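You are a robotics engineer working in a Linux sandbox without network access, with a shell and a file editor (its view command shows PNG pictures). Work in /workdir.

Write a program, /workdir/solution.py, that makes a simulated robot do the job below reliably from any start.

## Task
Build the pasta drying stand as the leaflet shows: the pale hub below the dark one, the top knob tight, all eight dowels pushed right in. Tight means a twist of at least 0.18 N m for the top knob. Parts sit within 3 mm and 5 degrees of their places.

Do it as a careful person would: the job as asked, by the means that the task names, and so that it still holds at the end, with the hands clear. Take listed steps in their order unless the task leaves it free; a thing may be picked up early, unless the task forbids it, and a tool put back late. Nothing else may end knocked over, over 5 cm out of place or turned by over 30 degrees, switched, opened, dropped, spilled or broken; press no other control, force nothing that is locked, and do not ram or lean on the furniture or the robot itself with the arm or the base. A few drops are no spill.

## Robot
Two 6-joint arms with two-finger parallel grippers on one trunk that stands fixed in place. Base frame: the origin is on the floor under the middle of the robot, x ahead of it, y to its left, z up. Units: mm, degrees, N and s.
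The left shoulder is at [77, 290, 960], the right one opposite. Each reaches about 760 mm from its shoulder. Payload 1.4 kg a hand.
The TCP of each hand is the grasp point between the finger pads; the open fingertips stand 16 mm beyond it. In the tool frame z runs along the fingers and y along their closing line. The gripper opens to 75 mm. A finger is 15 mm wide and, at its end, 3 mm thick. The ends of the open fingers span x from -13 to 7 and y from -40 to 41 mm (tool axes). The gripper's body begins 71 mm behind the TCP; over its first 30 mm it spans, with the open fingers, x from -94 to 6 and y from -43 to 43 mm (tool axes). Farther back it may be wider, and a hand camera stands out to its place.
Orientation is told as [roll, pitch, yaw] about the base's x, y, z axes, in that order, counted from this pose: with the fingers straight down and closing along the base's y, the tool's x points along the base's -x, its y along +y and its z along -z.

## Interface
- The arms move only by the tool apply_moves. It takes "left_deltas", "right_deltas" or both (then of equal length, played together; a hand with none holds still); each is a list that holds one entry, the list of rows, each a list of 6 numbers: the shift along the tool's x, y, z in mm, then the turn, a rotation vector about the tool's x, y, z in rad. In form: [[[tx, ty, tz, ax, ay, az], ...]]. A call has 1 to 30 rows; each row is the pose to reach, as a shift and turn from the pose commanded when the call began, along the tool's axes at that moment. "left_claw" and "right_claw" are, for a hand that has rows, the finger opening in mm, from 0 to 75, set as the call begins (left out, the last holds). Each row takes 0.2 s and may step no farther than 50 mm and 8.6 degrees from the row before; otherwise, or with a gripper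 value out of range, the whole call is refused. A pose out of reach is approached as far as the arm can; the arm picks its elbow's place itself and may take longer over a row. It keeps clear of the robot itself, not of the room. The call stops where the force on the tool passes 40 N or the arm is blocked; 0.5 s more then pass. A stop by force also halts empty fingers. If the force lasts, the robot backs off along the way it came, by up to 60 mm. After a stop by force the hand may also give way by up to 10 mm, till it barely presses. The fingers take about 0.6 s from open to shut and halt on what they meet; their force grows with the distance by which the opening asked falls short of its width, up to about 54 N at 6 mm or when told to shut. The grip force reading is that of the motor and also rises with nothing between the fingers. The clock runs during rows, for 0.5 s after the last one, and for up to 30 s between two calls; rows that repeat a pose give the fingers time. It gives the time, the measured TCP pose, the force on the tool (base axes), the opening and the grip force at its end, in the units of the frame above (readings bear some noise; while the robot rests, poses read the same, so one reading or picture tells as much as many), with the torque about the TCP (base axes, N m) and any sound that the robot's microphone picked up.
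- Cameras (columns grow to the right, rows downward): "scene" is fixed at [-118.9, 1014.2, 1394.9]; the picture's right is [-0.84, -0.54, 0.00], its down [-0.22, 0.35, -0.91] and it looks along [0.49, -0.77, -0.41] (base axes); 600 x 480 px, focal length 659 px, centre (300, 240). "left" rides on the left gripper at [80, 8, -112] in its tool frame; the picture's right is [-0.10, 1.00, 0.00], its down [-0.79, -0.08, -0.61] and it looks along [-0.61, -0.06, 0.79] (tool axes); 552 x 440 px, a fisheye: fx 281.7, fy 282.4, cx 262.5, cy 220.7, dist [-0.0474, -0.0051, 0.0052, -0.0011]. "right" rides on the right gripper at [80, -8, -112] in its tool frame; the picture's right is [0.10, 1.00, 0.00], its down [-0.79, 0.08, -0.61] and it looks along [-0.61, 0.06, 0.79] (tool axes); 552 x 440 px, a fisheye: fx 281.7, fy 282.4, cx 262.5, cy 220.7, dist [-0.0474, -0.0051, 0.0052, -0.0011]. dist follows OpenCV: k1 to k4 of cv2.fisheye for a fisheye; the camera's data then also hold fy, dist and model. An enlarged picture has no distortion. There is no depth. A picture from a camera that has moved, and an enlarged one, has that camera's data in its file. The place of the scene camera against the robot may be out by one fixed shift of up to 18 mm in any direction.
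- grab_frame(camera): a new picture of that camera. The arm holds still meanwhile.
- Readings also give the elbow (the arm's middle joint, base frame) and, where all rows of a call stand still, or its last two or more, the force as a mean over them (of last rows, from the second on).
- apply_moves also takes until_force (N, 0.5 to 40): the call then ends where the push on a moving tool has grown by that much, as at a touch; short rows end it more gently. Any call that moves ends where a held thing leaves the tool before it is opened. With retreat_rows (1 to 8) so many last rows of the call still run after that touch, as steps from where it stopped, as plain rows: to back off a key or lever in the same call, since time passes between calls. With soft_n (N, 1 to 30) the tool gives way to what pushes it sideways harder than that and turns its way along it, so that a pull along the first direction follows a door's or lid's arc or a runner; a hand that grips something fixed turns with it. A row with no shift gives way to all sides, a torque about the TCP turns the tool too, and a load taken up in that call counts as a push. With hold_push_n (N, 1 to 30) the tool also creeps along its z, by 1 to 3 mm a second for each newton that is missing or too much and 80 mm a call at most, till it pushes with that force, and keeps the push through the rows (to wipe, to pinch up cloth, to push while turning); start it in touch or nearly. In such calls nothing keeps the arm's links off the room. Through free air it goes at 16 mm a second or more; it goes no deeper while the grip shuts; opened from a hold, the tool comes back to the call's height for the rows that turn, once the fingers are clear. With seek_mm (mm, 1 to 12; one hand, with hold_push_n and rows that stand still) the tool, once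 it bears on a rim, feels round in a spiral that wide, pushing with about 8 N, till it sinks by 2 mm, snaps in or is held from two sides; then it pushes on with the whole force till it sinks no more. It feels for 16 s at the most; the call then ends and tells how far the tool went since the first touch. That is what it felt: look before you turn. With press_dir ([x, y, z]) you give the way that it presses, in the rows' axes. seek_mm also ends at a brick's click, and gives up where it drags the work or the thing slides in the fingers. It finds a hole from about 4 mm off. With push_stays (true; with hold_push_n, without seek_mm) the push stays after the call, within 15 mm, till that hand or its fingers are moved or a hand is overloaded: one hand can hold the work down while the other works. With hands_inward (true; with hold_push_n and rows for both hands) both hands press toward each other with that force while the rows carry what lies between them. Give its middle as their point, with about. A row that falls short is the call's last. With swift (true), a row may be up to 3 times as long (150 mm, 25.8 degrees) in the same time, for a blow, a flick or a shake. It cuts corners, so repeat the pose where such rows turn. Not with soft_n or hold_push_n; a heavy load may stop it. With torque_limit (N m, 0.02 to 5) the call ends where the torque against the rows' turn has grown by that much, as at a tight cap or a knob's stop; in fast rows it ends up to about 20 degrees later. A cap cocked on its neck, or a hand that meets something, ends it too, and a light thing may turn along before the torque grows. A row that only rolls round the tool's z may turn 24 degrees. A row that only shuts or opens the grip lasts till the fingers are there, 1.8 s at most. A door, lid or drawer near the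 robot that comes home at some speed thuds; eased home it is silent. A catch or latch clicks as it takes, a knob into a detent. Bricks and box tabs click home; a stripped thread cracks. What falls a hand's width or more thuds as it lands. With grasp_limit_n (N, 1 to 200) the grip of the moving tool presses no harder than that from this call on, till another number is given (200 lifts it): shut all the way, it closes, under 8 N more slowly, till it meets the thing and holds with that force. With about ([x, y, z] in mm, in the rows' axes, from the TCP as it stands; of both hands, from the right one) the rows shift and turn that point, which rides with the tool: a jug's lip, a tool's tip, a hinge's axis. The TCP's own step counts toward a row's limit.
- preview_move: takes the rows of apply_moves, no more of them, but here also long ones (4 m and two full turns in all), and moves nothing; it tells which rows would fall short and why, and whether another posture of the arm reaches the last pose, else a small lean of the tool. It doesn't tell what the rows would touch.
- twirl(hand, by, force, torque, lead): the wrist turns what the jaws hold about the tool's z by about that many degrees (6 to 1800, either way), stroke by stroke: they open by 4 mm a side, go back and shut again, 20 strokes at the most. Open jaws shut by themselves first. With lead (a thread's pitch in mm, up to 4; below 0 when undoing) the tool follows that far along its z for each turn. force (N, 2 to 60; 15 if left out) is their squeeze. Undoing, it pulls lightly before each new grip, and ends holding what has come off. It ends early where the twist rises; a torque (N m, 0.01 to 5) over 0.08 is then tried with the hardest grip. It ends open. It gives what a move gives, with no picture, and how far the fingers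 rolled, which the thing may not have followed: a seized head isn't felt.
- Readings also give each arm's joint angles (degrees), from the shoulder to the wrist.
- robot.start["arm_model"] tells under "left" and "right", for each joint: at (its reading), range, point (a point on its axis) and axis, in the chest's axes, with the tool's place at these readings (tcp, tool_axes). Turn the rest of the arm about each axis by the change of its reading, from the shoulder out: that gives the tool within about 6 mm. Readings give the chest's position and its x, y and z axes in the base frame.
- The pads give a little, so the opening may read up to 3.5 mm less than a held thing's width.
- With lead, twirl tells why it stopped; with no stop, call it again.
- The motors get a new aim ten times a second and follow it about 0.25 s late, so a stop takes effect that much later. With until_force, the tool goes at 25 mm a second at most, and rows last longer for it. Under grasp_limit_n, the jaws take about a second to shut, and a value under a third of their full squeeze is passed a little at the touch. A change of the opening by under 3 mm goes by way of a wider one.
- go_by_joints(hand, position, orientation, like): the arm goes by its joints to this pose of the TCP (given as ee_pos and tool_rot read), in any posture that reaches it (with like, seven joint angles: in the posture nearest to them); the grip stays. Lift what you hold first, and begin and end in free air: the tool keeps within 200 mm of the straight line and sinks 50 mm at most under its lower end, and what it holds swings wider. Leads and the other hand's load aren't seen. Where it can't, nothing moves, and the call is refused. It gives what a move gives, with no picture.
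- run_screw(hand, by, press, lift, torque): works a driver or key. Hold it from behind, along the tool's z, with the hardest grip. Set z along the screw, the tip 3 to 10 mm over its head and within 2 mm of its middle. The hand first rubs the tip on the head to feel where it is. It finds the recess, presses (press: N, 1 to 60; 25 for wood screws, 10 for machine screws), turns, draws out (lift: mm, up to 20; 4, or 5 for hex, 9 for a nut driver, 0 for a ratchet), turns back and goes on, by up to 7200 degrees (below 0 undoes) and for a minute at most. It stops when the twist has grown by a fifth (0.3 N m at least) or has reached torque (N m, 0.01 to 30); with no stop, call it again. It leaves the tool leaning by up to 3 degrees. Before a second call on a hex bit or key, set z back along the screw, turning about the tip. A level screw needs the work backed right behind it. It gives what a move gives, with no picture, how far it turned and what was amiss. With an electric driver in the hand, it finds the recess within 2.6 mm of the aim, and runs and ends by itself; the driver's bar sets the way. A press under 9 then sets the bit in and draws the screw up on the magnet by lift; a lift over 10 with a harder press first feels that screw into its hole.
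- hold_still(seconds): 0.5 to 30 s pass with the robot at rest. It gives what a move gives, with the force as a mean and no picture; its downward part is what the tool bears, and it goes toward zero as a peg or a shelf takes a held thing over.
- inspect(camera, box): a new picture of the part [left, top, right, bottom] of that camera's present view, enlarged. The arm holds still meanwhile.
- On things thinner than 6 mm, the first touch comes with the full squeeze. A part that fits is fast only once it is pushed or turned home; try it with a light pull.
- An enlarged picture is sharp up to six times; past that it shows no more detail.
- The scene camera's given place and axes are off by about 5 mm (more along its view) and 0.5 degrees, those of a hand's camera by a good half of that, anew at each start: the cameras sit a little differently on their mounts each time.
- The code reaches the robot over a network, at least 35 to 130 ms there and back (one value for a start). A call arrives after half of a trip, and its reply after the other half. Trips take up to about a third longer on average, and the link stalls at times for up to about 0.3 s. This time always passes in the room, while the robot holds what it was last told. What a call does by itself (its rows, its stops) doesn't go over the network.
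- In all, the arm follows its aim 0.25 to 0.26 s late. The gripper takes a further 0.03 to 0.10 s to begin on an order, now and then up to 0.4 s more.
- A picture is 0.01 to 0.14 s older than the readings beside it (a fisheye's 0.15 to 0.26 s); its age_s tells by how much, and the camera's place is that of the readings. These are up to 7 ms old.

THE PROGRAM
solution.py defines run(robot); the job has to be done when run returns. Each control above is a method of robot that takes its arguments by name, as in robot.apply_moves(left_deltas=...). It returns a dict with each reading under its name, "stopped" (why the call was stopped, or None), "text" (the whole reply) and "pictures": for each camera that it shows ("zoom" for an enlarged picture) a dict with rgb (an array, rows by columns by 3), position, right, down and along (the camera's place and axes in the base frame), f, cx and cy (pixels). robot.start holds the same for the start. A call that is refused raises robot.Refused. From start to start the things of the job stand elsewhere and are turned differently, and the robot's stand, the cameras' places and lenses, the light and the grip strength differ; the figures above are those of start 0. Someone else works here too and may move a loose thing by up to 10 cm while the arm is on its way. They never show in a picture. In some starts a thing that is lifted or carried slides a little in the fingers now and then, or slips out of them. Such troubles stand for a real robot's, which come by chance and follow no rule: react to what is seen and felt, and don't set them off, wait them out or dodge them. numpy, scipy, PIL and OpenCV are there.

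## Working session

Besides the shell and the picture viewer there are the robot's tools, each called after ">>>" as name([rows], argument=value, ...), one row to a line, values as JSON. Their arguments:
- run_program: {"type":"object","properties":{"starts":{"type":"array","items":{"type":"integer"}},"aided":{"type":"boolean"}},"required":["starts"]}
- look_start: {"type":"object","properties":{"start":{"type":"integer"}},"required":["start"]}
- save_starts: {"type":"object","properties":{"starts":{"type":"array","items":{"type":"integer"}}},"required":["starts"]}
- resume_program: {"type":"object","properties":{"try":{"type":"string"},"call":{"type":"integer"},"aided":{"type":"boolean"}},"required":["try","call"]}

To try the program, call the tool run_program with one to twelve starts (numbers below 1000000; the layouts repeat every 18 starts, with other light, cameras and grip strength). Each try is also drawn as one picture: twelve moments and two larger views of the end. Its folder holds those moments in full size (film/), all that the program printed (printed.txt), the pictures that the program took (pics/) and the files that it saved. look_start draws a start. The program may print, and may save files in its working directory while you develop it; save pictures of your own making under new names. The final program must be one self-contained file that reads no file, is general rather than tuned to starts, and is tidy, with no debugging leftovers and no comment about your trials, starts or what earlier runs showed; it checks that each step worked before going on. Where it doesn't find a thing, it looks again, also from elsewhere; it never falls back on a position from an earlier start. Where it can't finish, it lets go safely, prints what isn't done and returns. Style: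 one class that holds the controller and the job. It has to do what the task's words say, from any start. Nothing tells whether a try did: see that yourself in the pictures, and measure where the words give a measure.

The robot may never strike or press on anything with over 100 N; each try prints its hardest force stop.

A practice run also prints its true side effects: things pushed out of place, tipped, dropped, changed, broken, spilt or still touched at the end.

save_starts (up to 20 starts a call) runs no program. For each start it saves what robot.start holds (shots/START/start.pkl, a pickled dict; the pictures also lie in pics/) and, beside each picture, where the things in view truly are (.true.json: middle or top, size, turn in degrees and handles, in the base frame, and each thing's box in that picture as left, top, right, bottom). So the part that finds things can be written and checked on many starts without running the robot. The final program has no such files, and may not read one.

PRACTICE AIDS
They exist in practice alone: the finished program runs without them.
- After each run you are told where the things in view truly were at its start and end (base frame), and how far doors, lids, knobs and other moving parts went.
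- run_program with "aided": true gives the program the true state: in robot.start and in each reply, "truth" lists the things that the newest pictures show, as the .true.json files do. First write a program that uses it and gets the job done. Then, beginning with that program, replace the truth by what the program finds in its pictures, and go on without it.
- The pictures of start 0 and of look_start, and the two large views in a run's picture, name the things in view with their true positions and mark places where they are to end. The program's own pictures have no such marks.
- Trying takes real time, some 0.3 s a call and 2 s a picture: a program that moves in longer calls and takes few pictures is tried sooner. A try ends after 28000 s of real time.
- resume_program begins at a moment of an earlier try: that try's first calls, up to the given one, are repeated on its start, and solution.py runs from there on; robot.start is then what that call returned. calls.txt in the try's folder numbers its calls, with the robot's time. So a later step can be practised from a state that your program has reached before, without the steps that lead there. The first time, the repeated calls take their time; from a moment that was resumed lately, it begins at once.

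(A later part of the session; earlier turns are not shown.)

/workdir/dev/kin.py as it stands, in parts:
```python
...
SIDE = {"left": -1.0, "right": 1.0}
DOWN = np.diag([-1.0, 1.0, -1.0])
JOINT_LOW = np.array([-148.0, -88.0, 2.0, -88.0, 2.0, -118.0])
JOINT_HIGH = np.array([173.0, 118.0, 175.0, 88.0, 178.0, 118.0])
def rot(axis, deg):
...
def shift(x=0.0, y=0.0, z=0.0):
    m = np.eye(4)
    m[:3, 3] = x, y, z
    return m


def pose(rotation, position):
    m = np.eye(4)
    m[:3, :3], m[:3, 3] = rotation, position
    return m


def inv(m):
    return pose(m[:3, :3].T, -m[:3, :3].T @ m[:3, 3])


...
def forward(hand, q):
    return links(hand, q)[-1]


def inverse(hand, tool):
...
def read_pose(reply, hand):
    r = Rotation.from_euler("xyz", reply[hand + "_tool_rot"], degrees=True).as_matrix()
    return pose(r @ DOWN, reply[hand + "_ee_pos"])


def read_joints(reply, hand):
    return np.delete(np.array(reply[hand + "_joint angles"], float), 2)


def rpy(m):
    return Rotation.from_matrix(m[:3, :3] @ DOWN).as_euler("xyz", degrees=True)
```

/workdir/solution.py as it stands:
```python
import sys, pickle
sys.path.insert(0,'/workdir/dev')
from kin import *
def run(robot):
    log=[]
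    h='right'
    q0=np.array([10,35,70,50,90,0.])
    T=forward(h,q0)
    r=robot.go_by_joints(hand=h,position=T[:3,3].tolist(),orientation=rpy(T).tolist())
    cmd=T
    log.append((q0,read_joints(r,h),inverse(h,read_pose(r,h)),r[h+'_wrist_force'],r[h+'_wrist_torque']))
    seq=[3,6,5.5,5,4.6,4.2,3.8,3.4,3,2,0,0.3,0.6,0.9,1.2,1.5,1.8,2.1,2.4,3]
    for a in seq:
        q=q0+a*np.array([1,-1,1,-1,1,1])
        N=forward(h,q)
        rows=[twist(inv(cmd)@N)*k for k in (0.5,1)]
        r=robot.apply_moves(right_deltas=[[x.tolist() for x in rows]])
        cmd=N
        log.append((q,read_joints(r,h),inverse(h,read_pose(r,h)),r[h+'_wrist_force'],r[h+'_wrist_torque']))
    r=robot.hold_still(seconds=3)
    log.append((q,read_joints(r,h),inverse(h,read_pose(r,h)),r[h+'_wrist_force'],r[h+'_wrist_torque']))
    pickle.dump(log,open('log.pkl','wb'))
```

```bash
cd /workdir; python3 - <<'E'
import pickle,glob,numpy as np
np.set_printoptions(precision=2,suppress=True,linewidth=200,floatmode='fixed',sign=' ')
for f in sorted(glob.glob('runs/*/log.pkl'))[-2:]:
    print(f)
    L=pickle.load(open(f,'rb'))
    for c,q,qi,F,M in L: print(round(c[0]-10,1), (qi-c)*[1,-1,1,-1,1,1], F)
E
ls -l --time-style=full-iso runs/00[56]*/{log.pkl,solution.py}
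```

```text
runs/005_start3/log.pkl
0.0 [-0.37  0.44  0.14 -0.80  0.14  0.30] [-5.1, -1.6, -1.7]
3.0 [-0.17 -1.28 -0.39 -0.68 -0.79 -0.38] [0.6, -0.6, -1.2]
6.0 [-0.26 -1.07 -0.74 -0.72 -0.81 -0.51] [4.7, 0.0, 2.0]
5.5 [ 0.09 -0.57 -0.08 -0.16 -0.20 -0.13] [-1.0, -0.8, -0.9]
5.0 [ 0.35 -0.09  0.34  0.18  0.27  0.34] [-1.8, -0.3, -1.1]
4.6 [ 0.27  0.22  0.61  0.46  0.57  0.24] [-2.8, -0.1, -1.3]
4.2 [ 0.27  0.64  0.70  0.68  0.73  0.20] [-2.0, -0.8, -0.4]
3.8 [ 0.30  0.83  0.56  0.58  0.79  0.38] [-2.0, -1.2, -0.1]
3.4 [ 0.26  0.63  0.35  0.62  0.74  0.40] [-0.4, 0.1, -0.4]
3.0 [ 0.22  0.54 -0.00  0.10  0.68  0.44] [-3.5, -0.3, -1.1]
2.0 [ 0.27  0.65  0.17  0.43  0.76  0.18] [-2.8, 0.4, -1.0]
0.0 [ 0.08  0.76  0.63  0.76  0.36  0.53] [-6.0, -0.6, -1.5]
0.3 [-0.06  0.26  0.12  0.25  0.19  0.10] [0.7, 0.2, 0.8]
0.6 [-0.18 -0.08 -0.21 -0.13 -0.08 -0.13] [0.3, -0.3, -0.2]
0.9 [-0.13 -0.30 -0.40 -0.30 -0.25 -0.39] [2.6, -0.8, 0.7]
1.2 [-0.25 -0.65 -0.69 -0.65 -0.48 -0.52] [-3.5, -1.4, -1.1]
1.5 [-0.23 -0.88 -0.58 -0.51 -0.48 -0.62] [1.2, -0.6, -1.6]
1.8 [-0.30 -1.19 -0.65 -0.68 -0.69 -0.53] [0.2, -0.5, -0.8]
2.1 [-0.39 -1.11 -0.47 -0.59 -0.80 -0.65] [3.6, -0.4, 0.4]
2.4 [-0.34 -1.23 -0.47 -0.67 -0.80 -0.55] [3.8, 0.1, 0.5]
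3.0 [-0.28 -1.47 -0.88 -0.99 -0.58 -0.74] [3.7, 0.4, 0.4]
3.0 [-0.22 -1.47 -0.86 -0.97 -0.55 -0.69] [2.5, 0.2, -0.8]
runs/005_start8/log.pkl
0.0 [-0.11  0.54  0.68 -0.06  0.27  0.36] [-5.6, -1.2, -0.8]
3.0 [-0.26 -1.43 -0.42 -0.57 -0.70 -0.18] [3.3, 0.4, 0.6]
6.0 [-0.40 -1.11 -0.16 -0.29 -0.80 -0.44] [3.9, -0.2, 0.4]
5.5 [-0.10 -0.76  0.10 -0.09 -0.22 -0.11] [-0.2, 0.3, -1.1]
5.0 [ 0.23 -0.20  0.75  0.60  0.25  0.33] [1.5, 0.3, -0.5]
4.6 [ 0.38  0.12  0.54  0.29  0.51  0.52] [-2.4, 0.3, -1.5]
4.2 [ 0.27  0.50  0.46  0.29  0.41  0.39] [-3.7, -0.6, -0.4]
3.8 [ 0.43  0.72  0.56  0.60  0.74  0.31] [-1.7, 0.7, -0.7]
3.4 [ 0.33  0.96  0.75  0.69  0.68  0.29] [-3.7, 0.2, -0.5]
3.0 [ 0.17  1.07  1.07  0.96  0.33  0.30] [-6.2, -1.0, -1.9]
2.0 [ 0.24  0.98  0.89  0.73  0.63  0.34] [0.5, 1.6, 0.4]
0.0 [ 0.16  0.70  0.43  0.43  0.37  0.14] [-5.4, -0.8, -2.4]
0.3 [-0.08  0.47  0.16  0.19  0.20 -0.10] [-1.2, 0.2, 0.4]
0.6 [-0.15  0.20 -0.09  0.01  0.05 -0.29] [1.7, -0.4, 1.2]
0.9 [-0.44 -0.20 -0.55 -0.45 -0.39 -0.67] [0.3, 0.5, 0.4]
1.2 [-0.24 -0.39 -0.74 -0.56 -0.37 -0.52] [5.2, 0.7, 1.1]
1.5 [-0.47 -0.63 -0.72 -0.50 -0.75 -0.58] [6.6, 0.9, 1.1]
1.8 [-0.43 -0.94 -0.36 -0.54 -0.66 -0.48] [3.5, 0.4, 0.9]
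2.1 [-0.31 -0.69  0.42  0.18 -0.52 -0.31] [0.9, -0.1, -0.3]
2.4 [-0.32 -0.96  0.17 -0.11 -0.69 -0.35] [1.8, -0.8, -0.2]
3.0 [-0.25 -1.25 -0.33 -0.46 -0.58 -0.36] [3.7, -0.6, 0.9]
3.0 [-0.22 -1.24 -0.33 -0.48 -0.56 -0.34] [3.0, 0.2, 0.9]
-rw-r--r-- 1 agent agent 6627 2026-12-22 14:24:05.097589212 +0000 runs/005_start3/log.pkl
-rw-r--r-- 1 agent agent  954 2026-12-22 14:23:42.536816915 +0000 runs/005_start3/solution.py
-rw-r--r-- 1 agent agent 6627 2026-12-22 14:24:03.845135796 +0000 runs/005_start8/log.pkl
-rw-r--r-- 1 agent agent  954 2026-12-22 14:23:42.471421119 +0000 runs/005_start8/solution.py
```

```bash
cd /workdir; python3 - <<'E'
import pickle,glob,numpy as np,sys
sys.path.insert(0,'dev')
from kin import *
np.set_printoptions(precision=2,suppress=True,linewidth=200,floatmode='fixed',sign=' ')
for f in sorted(glob.glob('runs/*/log.pkl'))[-1:]:
    L=pickle.load(open(f,'rb'))
    for c,q,qi,F,M in L: print(round(c[0]-10,1), q, np.abs(q-qi).max().round(2), forward('right',qi)[:3,3]-forward('right',c)[:3,3])
for s in range(18):
  d=pickle.load(open(f'/workdir/shots/{s}/start.pkl','rb'))
  o=[]
  for h in SIDE:
    q=read_joints(d,h); T=read_pose(d,h)
    p=d['pictures'][h]
    C=pose(np.c_[p['right'],p['down'],p['along']],p['position'])
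    o.append((inv(T)@C)[:3,3]); o.append(p['f'])
  print(*o)
E
```

```text
0.0 [  9.90  34.40  70.80  50.00  90.20   0.40] 0.12 [-2.61 -1.87  0.58]
3.0 [ 12.70  33.50  72.50  47.60  92.20   2.80] 0.1 [ -0.93  -0.50 -10.02]
6.0 [ 15.60  30.10  75.80  44.30  95.20   5.60] 0.04 [-0.30 -1.50 -8.70]
5.5 [ 15.40  30.20  75.70  44.50  95.30   5.40] 0.1 [-0.78 -0.52 -6.95]
5.0 [ 15.30  30.20  75.70  44.50  95.30   5.40] 0.1 [-1.02  1.27 -5.11]
4.6 [ 15.00  30.30  75.20  45.10  95.00   5.10] 0.11 [-1.48  1.84 -1.67]
4.2 [ 14.50  30.30  74.70  45.50  94.60   4.60] 0.04 [-0.93  1.23  1.88]
3.8 [ 14.20  30.50  74.30  45.60  94.50   4.10] 0.06 [-0.15  1.71  3.51]
3.4 [ 13.70  30.60  74.30  45.80  94.10   3.70] 0.15 [-0.35  1.01  4.55]
3.0 [ 13.20  30.90  74.10  46.00  93.30   3.30] 0.04 [-0.43  0.60  3.88]
2.0 [ 12.30  32.00  72.90  47.30  92.60   2.40] 0.06 [-0.53  0.36  3.88]
0.0 [ 10.20  34.30  70.50  49.50  90.40   0.10] 0.07 [ 0.19  0.43  3.78]
0.3 [ 10.20  34.30  70.40  49.60  90.50   0.20] 0.09 [ 0.52 -1.26  3.16]
0.6 [ 10.40  34.20  70.40  49.50  90.60   0.20] 0.11 [ 0.77 -1.55  2.14]
0.9 [ 10.50  34.30  70.40  49.50  90.60   0.30] 0.09 [ 0.92 -3.03  0.92]
1.2 [ 10.90  34.20  70.50  49.30  90.90   0.70] 0.07 [ 0.89 -1.22  0.29]
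1.5 [ 11.00  34.10  70.70  49.00  90.80   0.90] 0.08 [ 1.17 -2.10 -1.74]
1.8 [ 11.40  34.20  71.40  48.80  91.10   1.30] 0.06 [-0.63 -2.29 -6.27]
2.1 [ 11.80  33.60  72.50  47.80  91.60   1.80] 0.08 [-1.02 -1.57 -7.80]
2.4 [ 12.10  33.60  72.50  47.80  91.60   2.00] 0.11 [-1.31 -1.25 -8.94]
3.0 [ 12.80  33.30  72.70  47.40  92.40   2.60] 0.06 [-0.73 -0.90 -8.92]
3.0 [ 12.80  33.20  72.70  47.40  92.40   2.60] 0.08 [-0.83 -0.70 -8.82]
[  79.68    8.26 -113.34] 281.7 [  80.11   -8.40 -110.93] 281.7
[  80.48    8.19 -112.60] 281.7 [  79.35   -7.37 -110.69] 281.7
[  80.17    7.03 -112.85] 281.7 [  81.03   -7.82 -110.71] 281.7
[  79.77    7.82 -112.89] 281.7 [  79.92   -8.71 -110.84] 281.7
[  79.15    7.42 -113.34] 281.7 [  80.30   -9.01 -110.43] 281.7
[  80.25    8.29 -112.45] 281.7 [  79.12   -8.16 -110.64] 281.7
[  79.39    7.88 -112.92] 281.7 [  79.87   -8.98 -110.91] 281.7
[  80.18    8.27 -112.51] 281.7 [  79.67   -7.93 -110.92] 281.7
[  80.06    8.75 -112.91] 281.7 [  79.09   -7.89 -110.31] 281.7
[  79.81    7.07 -113.03] 281.7 [  81.14   -8.24 -110.52] 281.7
[  79.66    7.79 -113.21] 281.7 [  80.36   -9.01 -110.74] 281.7
[  80.57    7.50 -112.98] 281.7 [  80.33   -6.51 -110.98] 281.7
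[  80.74    8.05 -112.62] 281.7 [  79.73   -7.03 -110.73] 281.7
[  80.63    7.55 -113.17] 281.7 [  81.34   -6.70 -110.04] 281.7
[  79.68    7.49 -112.65] 281.7 [  81.11   -8.30 -110.90] 281.7
[  80.35    8.49 -113.17] 281.7 [  78.82   -7.36 -110.49] 281.7
[  80.55    8.19 -112.97] 281.7 [  79.01   -7.30 -110.54] 281.7
[  79.61    7.75 -112.63] 281.7 [  80.15   -8.44 -110.79] 281.7
```

```bash
cd /workdir
cat > dev/exp1.py <<'E'
import sys, pickle
sys.path.insert(0,'/workdir/dev')
from kin import *
def tool(p,yaw=0,tilt=0):
    return shift(*p)@rot('z',yaw)@rot('y',-tilt)@pose(DOWN,[0,0,0])
def run(robot):
    log=[]
    rng=np.random.default_rng(0)
    for h in ('right','left'):
        s=SIDE[h]
        o='left' if h=='right' else 'right'
        r=robot.go_by_joints(hand=o,position=[150,560*s,1000],orientation=[0,0,70*s])
        n=0
        while n<16:
            p=[rng.uniform(300,520),-s*rng.uniform(-100,420),rng.uniform(930,1060)]
            T=tool(p,rng.uniform(-50,50)+s*25,rng.choice([rng.uniform(-10,10),rng.uniform(0,35)]))@rot('x',rng.uniform(-15,15))
            q=inverse(h,T)
            if q is None or (q<JOINT_LOW+3).any() or (q>JOINT_HIGH-3).any(): continue
            try: r=robot.go_by_joints(hand=h,position=T[:3,3].tolist(),orientation=rpy(T).tolist())
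            except robot.Refused as e:
                continue
            r=robot.hold_still(seconds=0.5)
            g=robot.grab_frame(camera=h)
            log.append(dict(hand=h,cmd=T,r=r,pic=g['pictures'][h],truth=g.get('truth')))
            n+=1
    pickle.dump(log,open('log.pkl','wb'))
E
cp dev/exp1.py solution.py
```

```text
(no output)
```

>>> run_program(starts=[8,3,12,5])

```text
start 8: the program ran to its end; ended at 84 s after 98 calls; force stops 0; side effects: none; picture: runs/006_start8/film.png
truly, at the start (base frame, mm): drilled foot bar middle [373.0, 22.0, 755.0], turned 88.0 degrees; cross bar middle [631.0, 76.0, 755.0], turned -114.0 degrees; post middle [465.0, -166.0, 753.0], turned -86.0 degrees; lifting rod middle [530.0, -349.0, 818.0], turned -169.0 degrees; pale hub middle [379.0, -247.0, 754.0], turned -94.0 degrees; dowel middle [386.0, 361.0, 757.0], turned -174.0 degrees; dowel middle [428.0, 365.0, 757.0], turned -174.0 degrees; dowel middle [470.0, 370.0, 757.0], turned -174.0 degrees; dowel middle [512.0, 375.0, 757.0], turned -174.0 degrees; dark hub middle [471.0, -268.0, 754.0], turned -101.0 degrees; dowel middle [553.0, 379.0, 757.0], turned -174.0 degrees; dowel middle [595.0, 384.0, 757.0], turned -174.0 degrees; dowel middle [637.0, 389.0, 757.0], turned -174.0 degrees; dowel middle [679.0, 393.0, 757.0], turned -174.0 degrees; spacer middle [491.0, 4.0, 760.0], turned -138.0 degrees; cover disc middle [585.0, -464.0, 745.0], turned 66.0 degrees
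truly, at the end (base frame, mm): drilled foot bar middle [373.0, 22.0, 755.0], turned 88.0 degrees; cross bar middle [631.0, 76.0, 755.0], turned -114.0 degrees; post middle [465.0, -166.0, 753.0], turned -86.0 degrees; lifting rod middle [530.0, -349.0, 818.0], turned -169.0 degrees; pale hub middle [379.0, -247.0, 754.0], turned -94.0 degrees; dowel middle [386.0, 361.0, 757.0], turned -174.0 degrees; dowel middle [428.0, 365.0, 757.0], turned -174.0 degrees; dowel middle [470.0, 370.0, 757.0], turned -174.0 degrees; dowel middle [512.0, 375.0, 757.0], turned -174.0 degrees; dark hub middle [471.0, -268.0, 754.0], turned -101.0 degrees; dowel middle [553.0, 379.0, 757.0], turned -174.0 degrees; dowel middle [595.0, 384.0, 757.0], turned -174.0 degrees; dowel middle [637.0, 389.0, 757.0], turned -174.0 degrees; dowel middle [679.0, 393.0, 757.0], turned -174.0 degrees; spacer middle [491.0, 4.0, 760.0], turned -138.0 degrees; cover disc middle [585.0, -464.0, 745.0], turned 66.0 degrees

start 3: the program ran to its end; ended at 81 s after 98 calls; force stops 0; side effects: none; picture: runs/006_start3/film.png
truly, at the start (base frame, mm): drilled foot bar middle [442.0, 62.0, 755.0], turned 168.0 degrees; cross bar middle [540.0, 191.0, 755.0], turned -178.0 degrees; post middle [527.0, -168.0, 753.0], turned -85.0 degrees; lifting rod middle [498.0, -385.0, 818.0], turned -143.0 degrees; pale hub middle [360.0, -260.0, 754.0], turned 176.0 degrees; dowel middle [416.0, 400.0, 757.0], turned 175.0 degrees; dowel middle [458.0, 396.0, 757.0], turned 175.0 degrees; dowel middle [499.0, 392.0, 757.0], turned 175.0 degrees; dowel middle [541.0, 388.0, 757.0], turned 175.0 degrees; dark hub middle [460.0, -286.0, 754.0], turned -110.0 degrees; dowel middle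 [583.0, 384.0, 757.0], turned 175.0 degrees; dowel middle [625.0, 380.0, 757.0], turned 175.0 degrees; dowel middle [667.0, 376.0, 757.0], turned 175.0 degrees; dowel middle [709.0, 372.0, 757.0], turned 175.0 degrees; spacer middle [538.0, -57.0, 760.0], turned 47.0 degrees; cover disc middle [552.0, -274.0, 745.0], turned -120.0 degrees
truly, at the end (base frame, mm): drilled foot bar middle [442.0, 62.0, 755.0], turned 168.0 degrees; cross bar middle [540.0, 191.0, 755.0], turned -178.0 degrees; post middle [527.0, -168.0, 753.0], turned -85.0 degrees; lifting rod middle [498.0, -385.0, 818.0], turned -143.0 degrees; pale hub middle [360.0, -260.0, 754.0], turned 176.0 degrees; dowel middle [416.0, 400.0, 757.0], turned 175.0 degrees; dowel middle [458.0, 396.0, 757.0], turned 175.0 degrees; dowel middle [499.0, 392.0, 757.0], turned 175.0 degrees; dowel middle [541.0, 388.0, 757.0], turned 175.0 degrees; dark hub middle [460.0, -286.0, 754.0], turned -110.0 degrees; dowel middle [583.0, 384.0, 757.0], turned 175.0 degrees; dowel middle [625.0, 380.0, 757.0], turned 175.0 degrees; dowel middle [667.0, 376.0, 757.0], turned 175.0 degrees; dowel middle [709.0, 372.0, 757.0], turned 175.0 degrees; spacer middle [538.0, -57.0, 760.0], turned 47.0 degrees; cover disc middle [552.0, -274.0, 745.0], turned -120.0 degrees

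start 12: the program ran to its end; ended at 83 s after 98 calls; force stops 0; side effects: none; picture: runs/006_start12/film.png
truly, at the start (base frame, mm): drilled foot bar middle [645.0, 80.0, 755.0], turned -166.0 degrees; cross bar middle [510.0, 205.0, 755.0], turned -9.0 degrees; post middle [513.0, -182.0, 753.0], turned -92.0 degrees; lifting rod middle [569.0, -326.0, 818.0], turned -141.0 degrees; pale hub middle [335.0, -289.0, 754.0], turned 106.0 degrees; dowel middle [334.0, 366.0, 757.0], turned -179.0 degrees; dowel middle [376.0, 366.0, 757.0], turned -179.0 degrees; dowel middle [418.0, 367.0, 757.0], turned -179.0 degrees; dowel middle [460.0, 367.0, 757.0], turned -179.0 degrees; dark hub middle [463.0, -268.0, 754.0], turned -96.0 degrees; dowel middle [502.0, 368.0, 757.0], turned -179.0 degrees; dowel middle [544.0, 368.0, 757.0], turned -179.0 degrees; dowel middle [586.0, 368.0, 757.0], turned -179.0 degrees; dowel middle [628.0, 369.0, 757.0], turned -179.0 degrees; spacer middle [408.0, 81.0, 760.0], turned -166.0 degrees; cover disc middle [537.0, -53.0, 745.0], turned -101.0 degrees
truly, at the end (base frame, mm): drilled foot bar middle [645.0, 80.0, 755.0], turned -166.0 degrees; cross bar middle [510.0, 205.0, 755.0], turned -9.0 degrees; post middle [513.0, -182.0, 753.0], turned -92.0 degrees; lifting rod middle [569.0, -326.0, 818.0], turned -141.0 degrees; pale hub middle [335.0, -289.0, 754.0], turned 106.0 degrees; dowel middle [334.0, 366.0, 757.0], turned -179.0 degrees; dowel middle [376.0, 366.0, 757.0], turned -179.0 degrees; dowel middle [418.0, 367.0, 757.0], turned -179.0 degrees; dowel middle [460.0, 367.0, 757.0], turned -179.0 degrees; dark hub middle [463.0, -268.0, 754.0], turned -96.0 degrees; dowel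 middle [502.0, 368.0, 757.0], turned -179.0 degrees; dowel middle [544.0, 368.0, 757.0], turned -179.0 degrees; dowel middle [586.0, 368.0, 757.0], turned -179.0 degrees; dowel middle [628.0, 369.0, 757.0], turned -179.0 degrees; spacer middle [408.0, 81.0, 760.0], turned -166.0 degrees; cover disc middle [537.0, -53.0, 745.0], turned -101.0 degrees

start 5: the program ran to its end; ended at 76 s after 98 calls; force stops 0; side effects: none; picture: runs/006_start5/film.png
truly, at the start (base frame, mm): drilled foot bar middle [428.0, -43.0, 755.0], turned -178.0 degrees; cross bar middle [359.0, 132.0, 755.0], turned -103.0 degrees; post middle [421.0, -124.0, 753.0], turned -92.0 degrees; lifting rod middle [451.0, -319.0, 818.0], turned -166.0 degrees; pale hub middle [296.0, -216.0, 754.0], turned -161.0 degrees; dowel middle [291.0, 411.0, 757.0], turned -169.0 degrees; dowel middle [332.0, 419.0, 757.0], turned -169.0 degrees; dowel middle [373.0, 427.0, 757.0], turned -169.0 degrees; dowel middle [414.0, 435.0, 757.0], turned -169.0 degrees; dark hub middle [444.0, -207.0, 754.0], turned -89.0 degrees; dowel middle [456.0, 443.0, 757.0], turned -169.0 degrees; dowel middle [497.0, 451.0, 757.0], turned -169.0 degrees; dowel middle [538.0, 459.0, 757.0], turned -169.0 degrees; dowel middle [579.0, 467.0, 757.0], turned -169.0 degrees; spacer middle [311.0, -306.0, 760.0], turned -117.0 degrees; cover disc middle [435.0, -425.0, 745.0], turned 147.0 degrees
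truly, at the end (base frame, mm): drilled foot bar middle [428.0, -43.0, 755.0], turned -178.0 degrees; cross bar middle [359.0, 132.0, 755.0], turned -103.0 degrees; post middle [421.0, -124.0, 753.0], turned -92.0 degrees; lifting rod middle [451.0, -319.0, 818.0], turned -166.0 degrees; pale hub middle [296.0, -216.0, 754.0], turned -161.0 degrees; dowel middle [291.0, 411.0, 757.0], turned -169.0 degrees; dowel middle [332.0, 419.0, 757.0], turned -169.0 degrees; dowel middle [373.0, 427.0, 757.0], turned -169.0 degrees; dowel middle [414.0, 435.0, 757.0], turned -169.0 degrees; dark hub middle [444.0, -207.0, 754.0], turned -89.0 degrees; dowel middle [456.0, 443.0, 757.0], turned -169.0 degrees; dowel middle [497.0, 451.0, 757.0], turned -169.0 degrees; dowel middle [538.0, 459.0, 757.0], turned -169.0 degrees; dowel middle [579.0, 467.0, 757.0], turned -169.0 degrees; spacer middle [311.0, -306.0, 760.0], turned -117.0 degrees; cover disc middle [435.0, -425.0, 745.0], turned 147.0 degrees
```

```bash
cd /workdir; ls -l --time-style=full-iso runs/006*/{log.pkl,solution.py}; python3 -c "
import pickle,numpy as np,cv2
L=pickle.load(open('runs/006_start8/log.pkl','rb'))
ims=[l['pic']['rgb'][:,:,::-1] for l in L][::4]
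cv2.imwrite('v/a.png',np.vstack([np.hstack(ims[:4]),np.hstack(ims[4:8])]))
"
```

```text
-rw-r--r-- 1 agent agent 23396390 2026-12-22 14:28:37.027496292 +0000 runs/006_start12/log.pkl
-rw-r--r-- 1 agent agent     1158 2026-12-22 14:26:37.810539361 +0000 runs/006_start12/solution.py
-rw-r--r-- 1 agent agent 23396546 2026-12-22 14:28:35.607496232 +0000 runs/006_start3/log.pkl
-rw-r--r-- 1 agent agent     1158 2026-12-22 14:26:41.145020266 +0000 runs/006_start3/solution.py
-rw-r--r-- 1 agent agent 23396467 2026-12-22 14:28:32.843496115 +0000 runs/006_start5/log.pkl
-rw-r--r-- 1 agent agent     1158 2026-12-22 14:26:39.520787014 +0000 runs/006_start5/solution.py
-rw-r--r-- 1 agent agent 23396477 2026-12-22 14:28:36.867496285 +0000 runs/006_start8/log.pkl
-rw-r--r-- 1 agent agent     1158 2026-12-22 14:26:39.746629056 +0000 runs/006_start8/solution.py
```

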